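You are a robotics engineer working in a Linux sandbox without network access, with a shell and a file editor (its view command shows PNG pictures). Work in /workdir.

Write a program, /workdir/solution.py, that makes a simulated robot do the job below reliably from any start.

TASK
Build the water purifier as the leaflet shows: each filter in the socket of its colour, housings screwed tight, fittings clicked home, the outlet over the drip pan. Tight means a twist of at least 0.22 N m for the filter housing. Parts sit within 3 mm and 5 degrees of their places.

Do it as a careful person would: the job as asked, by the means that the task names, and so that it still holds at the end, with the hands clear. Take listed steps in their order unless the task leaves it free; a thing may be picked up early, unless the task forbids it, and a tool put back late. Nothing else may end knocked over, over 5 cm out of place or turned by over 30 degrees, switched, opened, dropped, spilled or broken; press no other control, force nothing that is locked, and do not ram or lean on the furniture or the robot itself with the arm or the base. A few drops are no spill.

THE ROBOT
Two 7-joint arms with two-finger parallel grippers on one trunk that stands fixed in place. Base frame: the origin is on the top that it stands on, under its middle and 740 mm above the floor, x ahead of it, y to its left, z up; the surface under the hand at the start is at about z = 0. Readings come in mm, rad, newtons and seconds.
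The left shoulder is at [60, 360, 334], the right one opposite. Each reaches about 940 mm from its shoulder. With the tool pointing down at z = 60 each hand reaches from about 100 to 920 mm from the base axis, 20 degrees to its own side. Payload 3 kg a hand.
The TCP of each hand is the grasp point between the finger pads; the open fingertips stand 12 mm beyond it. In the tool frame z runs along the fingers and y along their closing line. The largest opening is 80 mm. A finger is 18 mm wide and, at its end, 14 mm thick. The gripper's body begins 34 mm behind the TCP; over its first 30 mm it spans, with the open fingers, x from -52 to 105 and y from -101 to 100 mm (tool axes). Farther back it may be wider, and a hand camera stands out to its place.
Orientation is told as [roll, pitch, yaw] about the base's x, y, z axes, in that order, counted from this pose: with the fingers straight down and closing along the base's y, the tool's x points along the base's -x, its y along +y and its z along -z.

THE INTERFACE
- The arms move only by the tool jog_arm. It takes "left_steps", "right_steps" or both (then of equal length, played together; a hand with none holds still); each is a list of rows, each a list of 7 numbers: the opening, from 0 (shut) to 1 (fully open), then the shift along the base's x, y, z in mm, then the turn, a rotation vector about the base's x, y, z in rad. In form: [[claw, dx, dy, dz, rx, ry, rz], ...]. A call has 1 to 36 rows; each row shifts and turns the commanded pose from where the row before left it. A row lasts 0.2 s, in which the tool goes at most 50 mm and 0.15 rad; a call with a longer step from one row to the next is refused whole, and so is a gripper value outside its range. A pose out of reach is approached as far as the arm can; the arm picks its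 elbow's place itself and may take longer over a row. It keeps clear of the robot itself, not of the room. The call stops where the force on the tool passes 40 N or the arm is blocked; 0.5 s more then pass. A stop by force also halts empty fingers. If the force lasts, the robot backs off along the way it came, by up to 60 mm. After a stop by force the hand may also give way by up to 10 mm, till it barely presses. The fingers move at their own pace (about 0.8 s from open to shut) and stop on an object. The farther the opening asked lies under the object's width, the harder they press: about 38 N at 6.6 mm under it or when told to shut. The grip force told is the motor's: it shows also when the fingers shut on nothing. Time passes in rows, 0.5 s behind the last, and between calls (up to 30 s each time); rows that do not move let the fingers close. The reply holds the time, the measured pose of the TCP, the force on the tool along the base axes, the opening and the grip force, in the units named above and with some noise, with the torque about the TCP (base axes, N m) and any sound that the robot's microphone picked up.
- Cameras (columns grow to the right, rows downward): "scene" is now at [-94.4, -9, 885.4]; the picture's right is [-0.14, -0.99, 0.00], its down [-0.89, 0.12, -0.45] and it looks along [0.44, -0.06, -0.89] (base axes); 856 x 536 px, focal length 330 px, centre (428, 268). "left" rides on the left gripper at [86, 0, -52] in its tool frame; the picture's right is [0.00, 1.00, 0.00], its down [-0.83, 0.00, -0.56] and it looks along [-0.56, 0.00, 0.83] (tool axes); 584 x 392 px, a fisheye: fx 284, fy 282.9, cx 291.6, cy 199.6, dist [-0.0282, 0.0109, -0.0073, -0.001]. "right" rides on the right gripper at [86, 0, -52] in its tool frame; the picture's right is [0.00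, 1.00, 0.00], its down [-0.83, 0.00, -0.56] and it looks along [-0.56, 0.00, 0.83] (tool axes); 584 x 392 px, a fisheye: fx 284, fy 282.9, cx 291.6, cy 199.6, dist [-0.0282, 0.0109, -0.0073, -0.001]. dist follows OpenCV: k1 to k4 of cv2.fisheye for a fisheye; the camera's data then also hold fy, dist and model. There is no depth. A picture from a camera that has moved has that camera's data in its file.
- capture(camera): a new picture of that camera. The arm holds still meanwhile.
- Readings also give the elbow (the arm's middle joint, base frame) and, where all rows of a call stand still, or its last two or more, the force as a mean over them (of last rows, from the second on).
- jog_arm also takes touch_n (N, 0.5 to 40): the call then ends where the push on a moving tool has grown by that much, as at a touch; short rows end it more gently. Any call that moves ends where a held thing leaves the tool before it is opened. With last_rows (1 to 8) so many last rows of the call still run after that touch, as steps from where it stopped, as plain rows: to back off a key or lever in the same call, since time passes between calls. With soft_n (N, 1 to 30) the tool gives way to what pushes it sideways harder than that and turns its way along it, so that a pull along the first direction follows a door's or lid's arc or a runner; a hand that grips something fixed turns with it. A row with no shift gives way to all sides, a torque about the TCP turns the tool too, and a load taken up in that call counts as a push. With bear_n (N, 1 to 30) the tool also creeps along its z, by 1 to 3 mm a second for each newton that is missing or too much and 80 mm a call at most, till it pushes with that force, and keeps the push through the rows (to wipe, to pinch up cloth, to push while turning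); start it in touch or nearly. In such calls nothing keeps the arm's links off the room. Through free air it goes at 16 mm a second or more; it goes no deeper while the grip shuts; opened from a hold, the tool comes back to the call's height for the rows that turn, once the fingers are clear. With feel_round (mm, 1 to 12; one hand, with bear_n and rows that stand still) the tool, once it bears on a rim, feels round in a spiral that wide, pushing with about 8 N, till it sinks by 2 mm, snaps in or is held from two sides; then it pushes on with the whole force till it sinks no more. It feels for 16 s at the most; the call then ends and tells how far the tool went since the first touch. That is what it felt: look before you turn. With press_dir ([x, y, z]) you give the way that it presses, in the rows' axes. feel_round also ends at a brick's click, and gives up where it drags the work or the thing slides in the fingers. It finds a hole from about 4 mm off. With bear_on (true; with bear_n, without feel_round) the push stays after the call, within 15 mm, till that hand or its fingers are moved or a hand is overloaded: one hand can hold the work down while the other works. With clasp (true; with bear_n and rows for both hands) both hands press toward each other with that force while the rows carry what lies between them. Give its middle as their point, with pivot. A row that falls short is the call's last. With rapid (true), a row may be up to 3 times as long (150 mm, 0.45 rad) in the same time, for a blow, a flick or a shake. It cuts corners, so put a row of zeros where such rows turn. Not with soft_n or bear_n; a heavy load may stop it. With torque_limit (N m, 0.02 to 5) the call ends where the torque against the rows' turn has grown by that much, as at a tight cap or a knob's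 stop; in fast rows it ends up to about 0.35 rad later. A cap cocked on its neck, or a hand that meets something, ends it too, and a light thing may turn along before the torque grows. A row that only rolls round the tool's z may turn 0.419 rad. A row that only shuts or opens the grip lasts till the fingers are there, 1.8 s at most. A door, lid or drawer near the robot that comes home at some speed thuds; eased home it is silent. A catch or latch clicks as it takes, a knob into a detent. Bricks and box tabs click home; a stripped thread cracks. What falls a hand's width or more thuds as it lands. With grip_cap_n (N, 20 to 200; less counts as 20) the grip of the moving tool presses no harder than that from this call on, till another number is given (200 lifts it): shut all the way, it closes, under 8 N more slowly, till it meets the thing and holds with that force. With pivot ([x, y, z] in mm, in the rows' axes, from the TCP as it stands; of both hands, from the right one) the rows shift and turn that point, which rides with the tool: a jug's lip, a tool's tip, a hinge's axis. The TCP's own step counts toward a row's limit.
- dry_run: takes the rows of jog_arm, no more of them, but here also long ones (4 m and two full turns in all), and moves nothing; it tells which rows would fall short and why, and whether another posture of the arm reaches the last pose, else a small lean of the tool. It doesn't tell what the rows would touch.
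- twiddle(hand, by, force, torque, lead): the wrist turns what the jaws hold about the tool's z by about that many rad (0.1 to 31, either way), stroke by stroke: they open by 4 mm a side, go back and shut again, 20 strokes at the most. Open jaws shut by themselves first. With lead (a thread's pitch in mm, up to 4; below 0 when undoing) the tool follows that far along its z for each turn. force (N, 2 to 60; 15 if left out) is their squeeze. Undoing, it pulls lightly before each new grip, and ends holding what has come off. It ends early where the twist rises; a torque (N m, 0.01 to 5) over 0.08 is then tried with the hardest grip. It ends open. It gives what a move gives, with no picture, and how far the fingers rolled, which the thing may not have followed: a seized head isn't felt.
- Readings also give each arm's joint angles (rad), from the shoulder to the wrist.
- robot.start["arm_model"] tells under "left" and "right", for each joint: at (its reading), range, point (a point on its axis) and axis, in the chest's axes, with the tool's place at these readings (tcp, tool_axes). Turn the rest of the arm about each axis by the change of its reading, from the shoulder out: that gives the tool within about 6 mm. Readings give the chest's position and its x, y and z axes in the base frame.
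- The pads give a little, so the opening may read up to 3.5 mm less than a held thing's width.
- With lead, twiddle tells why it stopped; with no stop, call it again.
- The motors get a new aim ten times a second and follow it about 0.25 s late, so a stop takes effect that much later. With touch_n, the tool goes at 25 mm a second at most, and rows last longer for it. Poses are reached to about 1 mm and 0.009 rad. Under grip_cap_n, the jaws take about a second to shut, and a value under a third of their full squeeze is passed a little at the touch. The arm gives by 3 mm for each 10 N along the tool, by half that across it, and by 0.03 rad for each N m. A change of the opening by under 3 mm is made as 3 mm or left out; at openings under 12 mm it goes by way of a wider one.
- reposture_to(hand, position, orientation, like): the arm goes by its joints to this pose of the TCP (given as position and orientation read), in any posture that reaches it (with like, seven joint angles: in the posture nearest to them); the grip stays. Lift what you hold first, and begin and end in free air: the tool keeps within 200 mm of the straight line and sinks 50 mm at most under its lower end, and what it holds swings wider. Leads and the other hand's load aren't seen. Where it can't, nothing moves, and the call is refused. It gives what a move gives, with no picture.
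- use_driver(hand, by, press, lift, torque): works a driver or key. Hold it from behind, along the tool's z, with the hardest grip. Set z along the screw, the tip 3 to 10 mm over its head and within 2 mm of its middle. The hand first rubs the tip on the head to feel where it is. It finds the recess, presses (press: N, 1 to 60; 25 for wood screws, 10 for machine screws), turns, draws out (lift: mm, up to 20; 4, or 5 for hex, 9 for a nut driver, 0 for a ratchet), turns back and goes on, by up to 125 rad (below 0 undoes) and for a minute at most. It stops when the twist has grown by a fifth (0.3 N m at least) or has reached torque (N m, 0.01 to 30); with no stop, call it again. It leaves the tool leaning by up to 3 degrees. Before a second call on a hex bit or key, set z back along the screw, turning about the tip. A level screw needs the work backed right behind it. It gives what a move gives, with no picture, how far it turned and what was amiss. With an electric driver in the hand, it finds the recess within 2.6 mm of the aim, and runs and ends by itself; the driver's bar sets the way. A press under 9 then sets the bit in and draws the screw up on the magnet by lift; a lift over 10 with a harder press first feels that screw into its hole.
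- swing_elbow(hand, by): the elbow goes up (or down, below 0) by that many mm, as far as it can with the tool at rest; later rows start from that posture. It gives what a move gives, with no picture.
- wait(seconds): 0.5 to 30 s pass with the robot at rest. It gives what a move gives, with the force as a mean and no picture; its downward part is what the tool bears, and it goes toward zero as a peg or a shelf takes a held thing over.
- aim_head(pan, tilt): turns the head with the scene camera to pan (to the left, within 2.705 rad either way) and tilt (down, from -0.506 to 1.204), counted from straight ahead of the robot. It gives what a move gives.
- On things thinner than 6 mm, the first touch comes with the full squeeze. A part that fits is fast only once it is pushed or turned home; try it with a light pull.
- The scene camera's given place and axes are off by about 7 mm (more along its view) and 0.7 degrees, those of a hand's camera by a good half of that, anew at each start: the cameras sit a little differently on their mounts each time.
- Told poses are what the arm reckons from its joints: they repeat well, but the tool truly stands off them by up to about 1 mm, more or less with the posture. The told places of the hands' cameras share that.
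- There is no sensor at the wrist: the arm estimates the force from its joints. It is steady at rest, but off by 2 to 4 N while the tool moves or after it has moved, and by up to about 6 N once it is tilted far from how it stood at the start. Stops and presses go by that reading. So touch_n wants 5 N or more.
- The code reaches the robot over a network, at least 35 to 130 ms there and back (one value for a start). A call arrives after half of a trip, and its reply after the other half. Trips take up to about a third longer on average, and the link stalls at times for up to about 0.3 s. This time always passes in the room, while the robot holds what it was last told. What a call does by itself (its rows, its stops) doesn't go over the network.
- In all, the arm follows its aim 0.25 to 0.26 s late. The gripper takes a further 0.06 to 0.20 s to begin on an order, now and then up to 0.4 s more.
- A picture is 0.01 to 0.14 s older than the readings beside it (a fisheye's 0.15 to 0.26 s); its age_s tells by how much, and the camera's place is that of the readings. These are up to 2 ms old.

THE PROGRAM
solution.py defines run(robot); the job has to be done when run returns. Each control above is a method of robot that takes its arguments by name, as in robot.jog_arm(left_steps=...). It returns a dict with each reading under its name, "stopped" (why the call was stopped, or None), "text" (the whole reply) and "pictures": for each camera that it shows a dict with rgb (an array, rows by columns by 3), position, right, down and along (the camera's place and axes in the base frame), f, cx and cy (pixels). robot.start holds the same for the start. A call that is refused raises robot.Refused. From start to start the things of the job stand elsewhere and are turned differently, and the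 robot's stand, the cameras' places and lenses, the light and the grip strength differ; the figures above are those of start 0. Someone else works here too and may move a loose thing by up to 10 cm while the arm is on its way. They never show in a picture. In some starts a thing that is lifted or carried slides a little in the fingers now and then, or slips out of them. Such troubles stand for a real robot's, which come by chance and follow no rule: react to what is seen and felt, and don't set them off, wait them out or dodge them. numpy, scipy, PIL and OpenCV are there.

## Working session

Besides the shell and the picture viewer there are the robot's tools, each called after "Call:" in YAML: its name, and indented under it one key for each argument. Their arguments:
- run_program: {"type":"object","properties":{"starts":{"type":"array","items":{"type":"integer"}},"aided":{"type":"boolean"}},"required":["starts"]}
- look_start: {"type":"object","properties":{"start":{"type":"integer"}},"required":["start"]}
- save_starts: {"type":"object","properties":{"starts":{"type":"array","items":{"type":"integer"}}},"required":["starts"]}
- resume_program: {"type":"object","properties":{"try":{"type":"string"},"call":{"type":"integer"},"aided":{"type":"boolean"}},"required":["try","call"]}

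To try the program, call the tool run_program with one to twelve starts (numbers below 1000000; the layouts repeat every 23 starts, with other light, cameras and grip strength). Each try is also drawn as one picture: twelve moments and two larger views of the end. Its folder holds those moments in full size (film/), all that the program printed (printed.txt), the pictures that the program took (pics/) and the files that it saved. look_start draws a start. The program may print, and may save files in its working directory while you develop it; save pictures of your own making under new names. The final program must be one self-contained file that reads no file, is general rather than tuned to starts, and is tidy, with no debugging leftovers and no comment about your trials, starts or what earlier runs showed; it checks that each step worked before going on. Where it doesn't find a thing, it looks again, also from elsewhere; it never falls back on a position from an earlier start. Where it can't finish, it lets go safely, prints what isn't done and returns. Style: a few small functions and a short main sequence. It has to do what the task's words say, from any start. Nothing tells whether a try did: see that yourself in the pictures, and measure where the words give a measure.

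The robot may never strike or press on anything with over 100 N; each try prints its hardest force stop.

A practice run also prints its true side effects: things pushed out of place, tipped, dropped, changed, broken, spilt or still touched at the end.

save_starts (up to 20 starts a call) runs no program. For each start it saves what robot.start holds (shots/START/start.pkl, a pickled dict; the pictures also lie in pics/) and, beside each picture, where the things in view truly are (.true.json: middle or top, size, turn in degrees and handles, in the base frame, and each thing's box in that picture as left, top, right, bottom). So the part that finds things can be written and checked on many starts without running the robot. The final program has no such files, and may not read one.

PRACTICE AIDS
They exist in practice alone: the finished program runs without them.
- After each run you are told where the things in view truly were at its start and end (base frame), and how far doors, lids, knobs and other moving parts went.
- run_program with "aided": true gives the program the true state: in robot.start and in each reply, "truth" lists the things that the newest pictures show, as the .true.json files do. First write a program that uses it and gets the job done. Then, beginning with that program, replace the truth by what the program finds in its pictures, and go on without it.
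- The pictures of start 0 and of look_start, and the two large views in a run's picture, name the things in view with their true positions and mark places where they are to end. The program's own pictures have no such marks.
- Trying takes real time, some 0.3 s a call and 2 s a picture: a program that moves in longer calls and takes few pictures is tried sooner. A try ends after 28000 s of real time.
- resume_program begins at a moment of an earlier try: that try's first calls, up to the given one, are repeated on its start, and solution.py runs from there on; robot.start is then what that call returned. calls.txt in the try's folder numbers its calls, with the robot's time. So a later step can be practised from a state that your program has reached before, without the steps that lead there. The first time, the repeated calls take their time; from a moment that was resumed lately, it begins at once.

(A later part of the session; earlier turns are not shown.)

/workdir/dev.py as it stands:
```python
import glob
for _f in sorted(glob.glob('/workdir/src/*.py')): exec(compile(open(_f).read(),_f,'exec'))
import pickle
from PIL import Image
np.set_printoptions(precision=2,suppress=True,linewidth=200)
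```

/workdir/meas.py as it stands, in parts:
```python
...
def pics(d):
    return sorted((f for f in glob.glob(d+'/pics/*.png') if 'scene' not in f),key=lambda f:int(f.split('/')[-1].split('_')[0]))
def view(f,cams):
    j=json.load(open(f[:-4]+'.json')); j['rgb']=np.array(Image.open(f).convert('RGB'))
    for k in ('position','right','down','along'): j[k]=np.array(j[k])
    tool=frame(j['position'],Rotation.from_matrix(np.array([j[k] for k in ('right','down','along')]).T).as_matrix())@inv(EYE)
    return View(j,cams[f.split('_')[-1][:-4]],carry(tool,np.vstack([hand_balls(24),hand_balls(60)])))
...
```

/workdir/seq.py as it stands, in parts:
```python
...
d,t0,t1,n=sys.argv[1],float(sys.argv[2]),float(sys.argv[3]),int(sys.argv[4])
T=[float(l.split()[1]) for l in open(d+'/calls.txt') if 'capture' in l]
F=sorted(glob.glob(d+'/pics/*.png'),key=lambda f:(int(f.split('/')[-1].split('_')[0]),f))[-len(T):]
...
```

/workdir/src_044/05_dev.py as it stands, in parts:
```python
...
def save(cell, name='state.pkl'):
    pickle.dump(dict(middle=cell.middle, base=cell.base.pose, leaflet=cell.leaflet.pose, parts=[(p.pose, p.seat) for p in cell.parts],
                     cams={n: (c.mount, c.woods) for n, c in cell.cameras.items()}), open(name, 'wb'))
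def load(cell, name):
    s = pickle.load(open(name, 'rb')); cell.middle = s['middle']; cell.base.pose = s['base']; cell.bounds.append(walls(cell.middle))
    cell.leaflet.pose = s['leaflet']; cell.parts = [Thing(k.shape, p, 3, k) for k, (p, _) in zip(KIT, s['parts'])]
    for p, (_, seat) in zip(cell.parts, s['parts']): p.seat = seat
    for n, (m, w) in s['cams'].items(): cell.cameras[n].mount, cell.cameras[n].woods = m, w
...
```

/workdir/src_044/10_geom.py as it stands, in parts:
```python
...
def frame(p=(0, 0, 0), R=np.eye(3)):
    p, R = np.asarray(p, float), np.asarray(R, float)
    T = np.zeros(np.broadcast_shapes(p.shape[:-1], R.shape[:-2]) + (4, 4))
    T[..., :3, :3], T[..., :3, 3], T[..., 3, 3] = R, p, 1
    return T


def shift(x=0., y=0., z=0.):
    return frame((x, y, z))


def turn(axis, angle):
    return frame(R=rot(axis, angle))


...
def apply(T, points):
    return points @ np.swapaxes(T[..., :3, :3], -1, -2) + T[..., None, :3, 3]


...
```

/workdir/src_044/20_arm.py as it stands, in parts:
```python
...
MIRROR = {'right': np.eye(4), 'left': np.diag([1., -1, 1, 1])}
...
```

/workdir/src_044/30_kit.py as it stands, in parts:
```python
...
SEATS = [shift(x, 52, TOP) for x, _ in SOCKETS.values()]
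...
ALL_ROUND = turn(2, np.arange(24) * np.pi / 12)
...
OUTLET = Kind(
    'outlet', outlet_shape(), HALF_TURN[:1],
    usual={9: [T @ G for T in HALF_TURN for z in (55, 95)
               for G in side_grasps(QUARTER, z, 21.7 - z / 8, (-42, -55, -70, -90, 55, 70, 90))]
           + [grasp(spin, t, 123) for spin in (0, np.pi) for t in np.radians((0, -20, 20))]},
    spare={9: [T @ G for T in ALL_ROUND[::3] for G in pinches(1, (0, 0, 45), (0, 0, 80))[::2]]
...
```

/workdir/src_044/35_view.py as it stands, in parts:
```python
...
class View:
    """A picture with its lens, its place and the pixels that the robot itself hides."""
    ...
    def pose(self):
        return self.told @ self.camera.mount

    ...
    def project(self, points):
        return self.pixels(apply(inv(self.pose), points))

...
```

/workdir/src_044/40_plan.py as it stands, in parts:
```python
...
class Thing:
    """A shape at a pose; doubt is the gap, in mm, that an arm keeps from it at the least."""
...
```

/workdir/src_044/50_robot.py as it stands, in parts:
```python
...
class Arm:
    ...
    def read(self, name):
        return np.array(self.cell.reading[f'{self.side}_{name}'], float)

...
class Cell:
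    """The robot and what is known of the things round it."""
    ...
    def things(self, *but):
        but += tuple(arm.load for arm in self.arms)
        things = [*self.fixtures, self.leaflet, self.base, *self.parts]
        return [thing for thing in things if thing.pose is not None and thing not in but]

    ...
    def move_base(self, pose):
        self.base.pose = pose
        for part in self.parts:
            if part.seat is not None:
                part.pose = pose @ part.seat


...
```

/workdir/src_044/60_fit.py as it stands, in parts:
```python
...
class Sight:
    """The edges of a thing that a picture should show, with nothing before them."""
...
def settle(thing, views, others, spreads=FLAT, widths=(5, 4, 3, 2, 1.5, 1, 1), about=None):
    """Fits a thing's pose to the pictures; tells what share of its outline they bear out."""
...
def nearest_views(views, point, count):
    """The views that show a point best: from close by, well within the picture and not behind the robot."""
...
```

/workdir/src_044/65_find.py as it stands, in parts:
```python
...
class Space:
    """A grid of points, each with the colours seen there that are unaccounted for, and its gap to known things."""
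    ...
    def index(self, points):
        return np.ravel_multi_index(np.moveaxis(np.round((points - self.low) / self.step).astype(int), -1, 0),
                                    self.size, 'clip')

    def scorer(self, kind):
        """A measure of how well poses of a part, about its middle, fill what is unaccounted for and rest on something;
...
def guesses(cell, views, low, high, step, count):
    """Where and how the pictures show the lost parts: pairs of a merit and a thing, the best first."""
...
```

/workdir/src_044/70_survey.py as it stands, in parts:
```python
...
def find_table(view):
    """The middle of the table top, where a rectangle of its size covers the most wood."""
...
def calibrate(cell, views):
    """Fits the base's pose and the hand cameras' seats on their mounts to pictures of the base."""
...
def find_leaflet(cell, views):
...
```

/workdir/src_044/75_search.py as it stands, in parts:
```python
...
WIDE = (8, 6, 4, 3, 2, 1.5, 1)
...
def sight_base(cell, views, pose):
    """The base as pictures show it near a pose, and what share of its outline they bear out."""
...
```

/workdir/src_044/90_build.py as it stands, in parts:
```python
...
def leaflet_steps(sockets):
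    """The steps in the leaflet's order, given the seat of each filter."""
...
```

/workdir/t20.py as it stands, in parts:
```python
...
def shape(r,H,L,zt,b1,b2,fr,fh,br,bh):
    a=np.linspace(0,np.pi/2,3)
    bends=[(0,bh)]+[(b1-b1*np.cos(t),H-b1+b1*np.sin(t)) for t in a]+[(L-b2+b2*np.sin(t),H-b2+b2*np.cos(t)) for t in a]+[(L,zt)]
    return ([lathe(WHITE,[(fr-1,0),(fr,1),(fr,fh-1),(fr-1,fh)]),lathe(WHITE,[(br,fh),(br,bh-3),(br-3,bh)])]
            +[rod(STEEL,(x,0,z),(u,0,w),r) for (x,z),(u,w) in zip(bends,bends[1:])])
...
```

View /workdir/v/a.png

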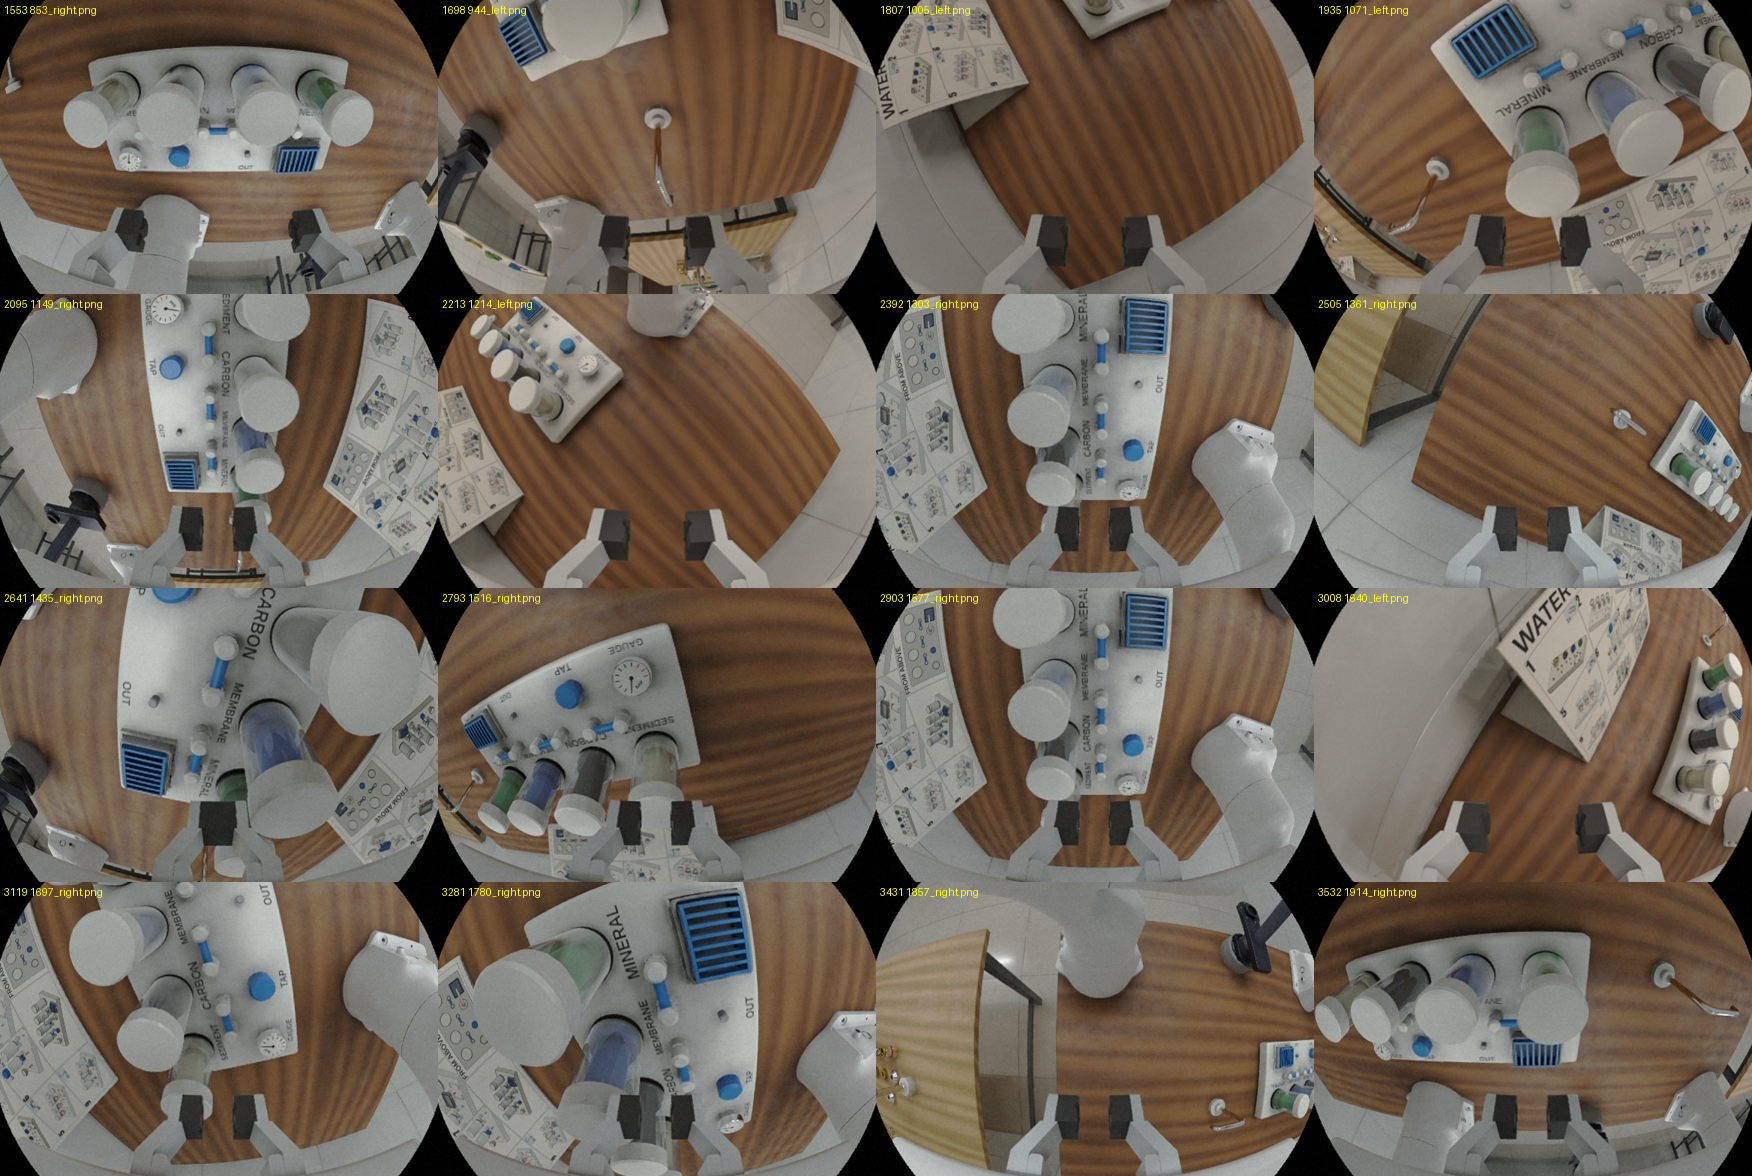

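```bash
cd /workdir
cat > off.py <<'E'
"""offline cell from a final run's pictures"""
import sys
_a=sys.argv[:]; sys.argv=sys.argv[:1]; exec(open('/workdir/meas.py').read()); sys.argv=_a
class R:
    start={f'{s}_finger_gap':24. for s in MIRROR}|{'time':0}
def timed(d):
    T=[float(l.split()[1]) for l in open(d+'/calls.txt') if 'capture' in l]
    F=sorted(glob.glob(d+'/pics/*.png'),key=lambda f:(int(f.split('/')[-1].split('_')[0]),f))[-len(T):]
    return list(zip(T,F))
def offline(d,x,y,yaw,t0,t1):
    cell=Cell(R); cams=cell.cameras; TF=timed(d)
    j=json.load(open(TF[0][1][:-4]+'.json')); j['rgb']=np.array(Image.open(TF[0][1]).convert('RGB'))
    cell.middle=find_table(View(j,cams['scene'],np.zeros((0,4))))
    V0=[view(f,cams) for _,f in TF[1:19]]
    B=cell.base; B.pose=shift(x,y)@turn(2,np.radians(yaw)); calibrate(cell,V0[10:]+nearest_views(V0[:10],B.middle,6)); find_leaflet(cell,V0)
    for s,p in zip(leaflet_steps(SEATS),sorted(cell.parts,key=lambda p:[s.kind for s in leaflet_steps(SEATS)].index(p.kind))):
        if s.kind is not OUTLET: p.seat=s.seat
    cell.move_base(shift(x,y)@turn(2,np.radians(yaw)))
    V={int(t):view(f,cams) for t,f in TF if t0<=t<=t1}
    g,s=sight_base(cell,nearest_views(list(V.values()),B.middle,6),B.pose); cell.move_base(g.pose); return cell,V
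def overlay(v,things,size=2):
    im=cv2.resize(v.rgb.clip(0,255).astype(np.uint8),None,fx=size,fy=size,interpolation=cv2.INTER_CUBIC)
    for t,c in zip(things,[(0,255,0),(255,0,255),(255,255,0)]):
        s=Sight(v,t)
        if len(s.edges):
            for u in (v.project(apply(t.pose,s.edges[:,:3]))+.5)*size-.5: cv2.circle(im,tuple(np.round(u).astype(int).tolist()),0,c,-1)
    return im
E
cat > t90.py <<'E'
from off import *
cell,V=offline('runs/045_start211',328,245,-89.6,1590,1900); print(cell.middle,list(V))
W=[V[t] for t in (1646,1657,1667,1671)]
for t in (1618,1646,1657,1667,1671,1698): print(t,V[t].pose[:3,3],V[t].pose[:3,2])
best=[]
for x in range(330,440,12):
  for y in range(-130,-30,12):
    g=Thing(OUTLET.shape[:2],shift(x,y),0); best.append((settle(g,W,[],widths=(5,3,2,1)),g.pose[:2,3]))
c=max(best,key=lambda b:b[0]); print(c); res=[]
for T in ALL_ROUND:
    g=Thing(OUTLET.shape,shift(*c[1])@T,0,OUTLET); res.append((settle(g,W,[],widths=WIDE),g.pose))
print(np.round([r[0] for r in res],2)); s,P=max(res,key=lambda r:r[0]); print(p6(P)); np.save('P211.npy',P)
g=Thing(OUTLET.shape,P,0,OUTLET)
for t in (1618,1646,1657,1667,1671,1698):
    h=Thing(OUTLET.shape,P,0,OUTLET); print(t,'%.2f'%settle(h,[V[t]],cell.things(),widths=WIDE),p6(inv(P)@h.pose))
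ims=[overlay(V[t],[g],1) for t in (1618,1646,1657,1667,1671,1698)]
Image.fromarray(np.vstack([np.hstack(ims[:3]),np.hstack(ims[3:])])).save('v/a.png')
place=g.middle*(1,1,0)
for m,q in guesses(cell,W,place[:2]-120,place[:2]+120,3,20)[:6]: print('%.2f'%m,np.round(q.info,2),p6(q.pose))
sp=Space(cell,W,place[:2]-120,place[:2]+120,3); print('true score',sp.scorer(OUTLET)[0](P[None]@frame(OUTLET.middle)))
E
python3 t90.py
```

```text
base [329.08 245.66   0.07  -0.    -0.05 -89.24] [array([ 0.74,  0.15, -2.89,  0.  , -0.05,  0.  ]), array([-0.23,  2.36, 12.23, -0.21, -0.01, -0.44])] [0.96 0.95 0.96 0.96 1.   0.99 0.97 0.96 0.95 0.99 0.91 0.98 0.91 0.68]
leaflet [0.73 0.73 0.26 0.73 0.36 0.73]
[363.57 250.71   0.  ] [1600, 1607, 1618, 1624, 1627, 1630, 1634, 1646, 1657, 1667, 1671, 1688, 1692, 1698, 1701, 1725, 1728, 1732, 1736, 1756, 1763, 1767, 1771, 1785, 1789, 1792, 1799, 1801, 1805, 1807, 1811, 1814, 1817, 1846, 1856, 1860, 1863, 1882, 1887, 1892, 1897]
1618 [ 414.57 -162.07  266.88] [-0.24  0.51 -0.83]
1646 [ 294.27 -108.33  207.35] [ 0.57 -0.   -0.82]
1657 [ 388.36 -214.8   218.18] [ 0.    0.56 -0.83]
1667 [414.54 -15.28 208.1 ] [-0.14 -0.55 -0.83]
1671 [389.8  -13.13 207.81] [ 0.   -0.57 -0.82]
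1698 [431.52 117.61 280.83] [-0.18 -0.69 -0.7 ]
(np.float64(0.7354566190724985), array([379.67, -82.01]))
[0.35 0.34 0.35 0.37 0.36 0.33 0.32 0.33 0.33 0.35 0.34 0.33 0.34 0.32 0.35 0.37 0.57 0.58 0.58 0.56 0.42 0.38 0.33 0.32]
[379.74 -81.87   0.35  -0.06   0.   -90.28]
1618 0.70 [-0.05 -0.43 -0.   -0.   -0.02  0.09]
1646 0.62 [-0.26  0.03  0.07 -0.03 -0.02  0.64]
1657 0.57 [-1.8  -1.05  0.    0.   -0.01  0.4 ]
1667 0.57 [ 0.35 -0.02 -0.   -0.01  0.01 -0.07]
1671 0.68 [ 1.25 -0.08  0.01 -0.01  0.01  0.33]
1698 0.68 [ 0.23  0.36  0.   -0.01  0.   -0.19]
0.72 [0.38 0.53] [379.73 -82.05   0.03  -0.     0.01 -91.94]
0.49 [0.17 0.41] [379.31 -81.06   2.97  14.65 -14.41  82.67]
0.49 [0.19 0.39] [379.32 -78.79   4.01  28.18 -27.91  83.72]
0.44 [0.11 0.39] [379.38 -80.43   2.88  18.54  19.37 -97.49]
0.42 [0.21 0.31] [378.79 -84.58   1.     7.19  31.93 168.74]
0.41 [0.19 0.31] [379.95 -83.65   4.45  -4.75  34.02 169.42]
true score [0.31]
```

View /workdir/v/a.png

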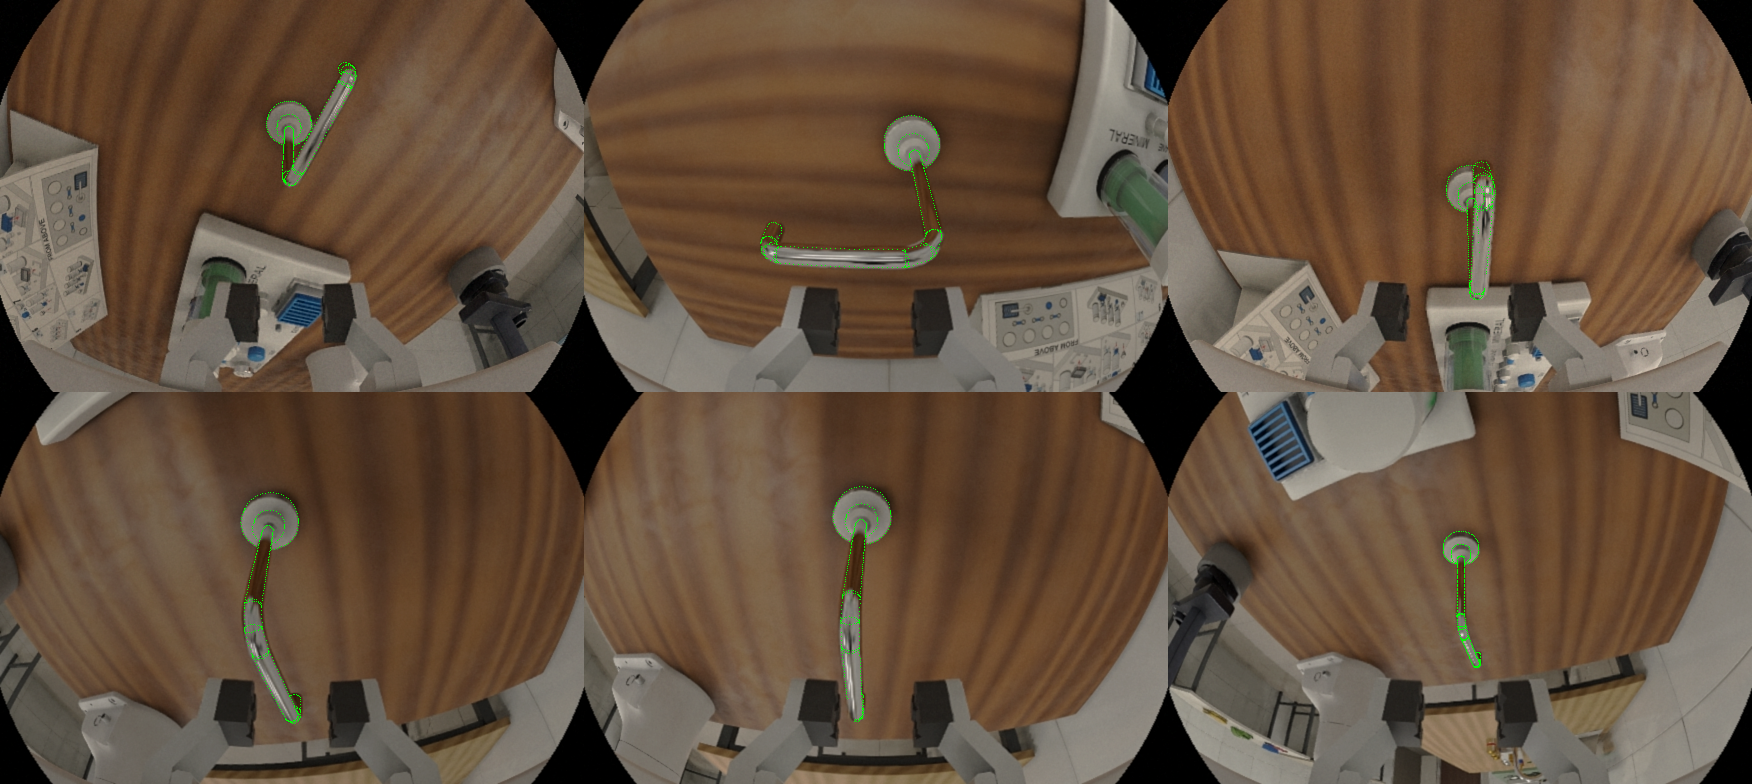

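```bash
cd /workdir; md5sum solution.py final.py final_044.py; ls src; wc -l src/*; ls runs | tail -15
```

```text
5c7c0257d9f5c5939f54c388611b1927  solution.py
5c7c0257d9f5c5939f54c388611b1927  final.py
5c7c0257d9f5c5939f54c388611b1927  final_044.py
00_head.py
05_dev.py
10_geom.py
20_arm.py
30_kit.py
35_view.py
40_plan.py
50_robot.py
60_fit.py
65_find.py
70_survey.py
75_search.py
80_choose.py
85_handle.py
88_seat.py
90_build.py
    25 src/00_head.py
    39 src/05_dev.py
   116 src/10_geom.py
   111 src/20_arm.py
   160 src/30_kit.py
   113 src/35_view.py
   130 src/40_plan.py
   188 src/50_robot.py
   220 src/60_fit.py
   148 src/65_find.py
   158 src/70_survey.py
   144 src/75_search.py
   127 src/80_choose.py
   184 src/85_handle.py
   139 src/88_seat.py
   197 src/90_build.py
  2199 total
043_start3
043_start5
043_start7
044_start200
044_start201
044_start202
044_start203
044_start204
044_start205
045_start206
045_start207
045_start208
045_start209
045_start210
045_start211
```

```bash
cd /workdir; grep -n "^def \|^class \|^    def " solution.py | head -250
```

```text
17:class Trouble(Exception):
21:class NoWay(Trouble):
25:class Blocked(Trouble):
28:    def __init__(self, why, part):
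35:def rot(axis, angle):
46:def frame(p=(0, 0, 0), R=np.eye(3)):
53:def shift(x=0., y=0., z=0.):
57:def turn(axis, angle):
61:def nudge(v):
66:def rotvec(R):
70:def apply(T, points):
74:def unit(v):
80:class Solid:
85:    def __init__(self, colour, at, half, bore, edges, profile=None):
91:    def distance(self, points):
101:def line_samples(a, b, n1, n2, sharp, step):
107:def box(colour, low, high, at=np.eye(4), step=2.):
116:def lathe(colour, profile, at=np.eye(4), bore=0., step=2.):
138:def rod(colour, a, b, radius):
144:def distance(shape, pose, points):
168:def link_frames(side, q):
178:def postures(side, tools, steps=48):
206:def leeway(q):
210:def strain(q):
216:def hand_balls(opening):
230:def carry(T, balls):
235:def arm_balls(side, q, in_hand):
241:def ball_gap(a, b):
246:def follow(side, q, tools):
279:def base_shape():
290:def tip_depth(tilt):
295:def grasp(spin, tilt, height, back=0.):
300:def low_grasps(spin, tips, tilts):
305:def side_grasps(spin, height, axis_height, tilts):
310:def lying(height, slope=0.):
314:def lying_grasps(x, z, tilts):
319:def pinches(axis, *centres):
326:class Kind:
330:    def __init__(self, name, shape, alike, usual, spare, rests=(), leans=(0,), squeeze=FIRM, blur=2.5):
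341:    def fits(self, width, grasp):
346:def jumper_shape():
352:def outlet_shape():
427:def sample(image, uv, how=cv2.INTER_LINEAR):
431:def ramp(value, low, high):
435:def likeness(rgb):
450:class Camera:
453:    def __init__(self):
456:    def move(self, T):
459:    def gain(self, rgb):
467:class View:
470:    def __init__(self, picture, camera, robot_balls):
489:    def pose(self):
492:    def move(self, T):
495:    def pixels(self, p):
506:    def project(self, points):
509:    def colours(self):
518:    def cover(self, things, rim=5):
528:def viewpoints(target, distance, slants):
540:class Thing:
543:    def __init__(self, shape, pose, doubt, kind=None):
548:    def middle(self):
552:class Clutter:
555:    def __init__(self, things, balls=(), reach=4):
563:    def room(self, balls):
578:def arm_room(side, clutter, q, in_hand):
587:def rate(side, clutter, tools, hands, hover=HOVER):
617:def route(side, clutter, start, goal, in_hand):
666:class Arm:
669:    def __init__(self, cell, side):
674:    def read(self, name):
678:    def gap(self):
682:    def joints(self):
686:    def tool(self):
689:    def in_hand(self):
693:    def clutter(self, things=None, now=False):
699:    def play(self, rows, **options):
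704:    def way_to(self, goal):
707:    def jog(self, goal, step=20., **options):
713:    def check_at(self, goal):
717:    def go(self, goal, **options):
723:    def grip(self, opening, **options):
727:    def press(self, force):
730:    def shove(self, force):
735:    def swing(self, q, depth=0):
753:    def travel(self, q):
761:    def reach(self, goal):
769:    def sink(self, goal):
776:class Cell:
779:    def __init__(self, robot):
791:    def call(self, name, **arguments):
801:    def look(self, name):
807:    def use(self, arm, q):
815:    def things(self, *but):
820:    def loose(self, kind=None):
823:    def lost(self):
826:    def lose(self, part):
831:    def move_base(self, pose):
838:def robot_fixtures():
852:class Sight:
855:    def __init__(self, view, thing, others=()):
878:    def measure(self, width):
913:def fit(sights, unknowns, widths):
945:def settle(thing, views, others, spreads=FLAT, widths=(5, 4, 3, 2, 1.5, 1, 1), about=None):
959:class Chart:
962:    def __init__(self, views, known, low, high, heights=(4, 11, 18, 25.5, 44, 68, 94), cell=4.):
986:    def probes(self, shape, pose, reach):
1000:    def matches(self, shape, pose, reach, yaws, count):
1019:def upright(pose):
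1023:def centred(kind, rest):
1027:def candidates(chart, kind, rest, count):
1034:def overlaps(thing, others):
1041:def nearest_views(views, point, count):
1043:    def flaw(view):
1050:def recognise(views, known, lost, low, high):
1073:def novelty(cell, view):
1095:class Space:
1098:    def __init__(self, cell, views, low, high, step):
1120:    def index(self, points):
1124:    def scorer(self, kind):
1142:    def matches(self, kind, count, likely):
1172:def attitudes(kind):
1181:def as_rested(kind, pose):
1191:def astray(part):
1195:def guesses(cell, views, low, high, step, count):
1216:def find_table(view):
1227:def walls(middle):
1236:def look_from(cell, tools, sides=MIRROR):
1252:def unknown_space(cell, shape):
1261:def unknown_table(cell):
1266:def get_ready(cell):
1279:def survey(cell, scatter=0):
1289:def base_matches(cell, views, yaws, count):
1294:def find_base(cell, views):
1301:def circle_base(cell):
1311:def calibrate(cell, views):
1323:def find_leaflet(cell, views):
1334:def filter_seats(cell, views):
1343:def take_stock(cell, scatter):
1359:def look_round(cell):
1373:def look_at(cell, point, distance=300):
1385:def has_left(cell, part, views):
1402:def recheck(cell, views):
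1408:def adopt(cell, guess):
1416:def identify(cell, place):
1427:def refind(cell, part):
1437:def sweep(cell, views, spot, reach):
1446:def search(cell, spot):
1451:    def visit(targets, count):
1473:def sight_base(cell, views, pose):
1482:def refind_base(cell):
1496:def base_stays(cell, views):
1507:class Holds:
1512:    def __init__(self, cell, kind, poses, things, hover=HOVER, play=PLAY, askew=False, spare=False):
1527:    def shun(self, failed):
1535:def pickups(cell, part, extra=(), spare=False):
1553:def releases(kind, held, width):
1565:def towers(cell):
1570:def free_spots(cell, part, count=4):
1583:def stopovers(cell, part):
1598:def choose(cell, part, start, home):
1613:def choose_spot(arm):
1630:def hover_over(arm, tool, q, height):
1634:def approach(cell, tools, opening, hover, part, extra=lambda q: 0):
1648:def check_neighbours(cell, view, point, *but):
1655:def sight_part(cell, part, view):
1669:def take(cell, part, hold, start):
1693:def watch_load(arm, view):
1698:    def fitted(spreads, widths=(10, 7, 5, 3, 2, 1.5, 1), aside=0, skew=0):
1715:def withdraw(arm):
1725:def let_go(arm, pose):
1732:def lower(arm, goal, step=3):
1737:def set_down(arm, goal, q):
1755:def shelve(cell, part):
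1767:def ways_out(cell, part):
1779:def drag(cell, part):
1807:def height(arm, goal):
1811:def slip_on(arm, goal, slack):
1817:def free_gasket(cell, gasket):
1831:def slide_in(arm, goal, slack):
1833:    def on_rim():
1849:def push_in(arm, goal, slack):
1861:def click_in(arm, goal, slack):
1873:def screw_tight(cell, step):
1893:def seems_moved(cell, view, goal):
1900:def sight_seat(arm, view, goal):
1911:def sits(cell, part, views):
1929:class Step:
1934:    def __init__(self, name, kind, seat, put_in, entry, stop=0., slack=5., lean=180):
1940:def leaflet_steps(sockets):
1953:def make_room(cell, step):
1962:def fetch(cell, step):
1984:def place(cell, step):
2002:def confirm(cell, step):
2017:def tidy_up(cell):
2024:def install(cell, step):
2036:def unblock(cell, part):
2038:    def movable(thing):
2041:    def hinders(other):
2061:def free_hand(arm):
2070:def recover(cell, trouble):
2078:def carry_out(cell, step):
2092:def give_up(arm):
2102:def run(robot):
```

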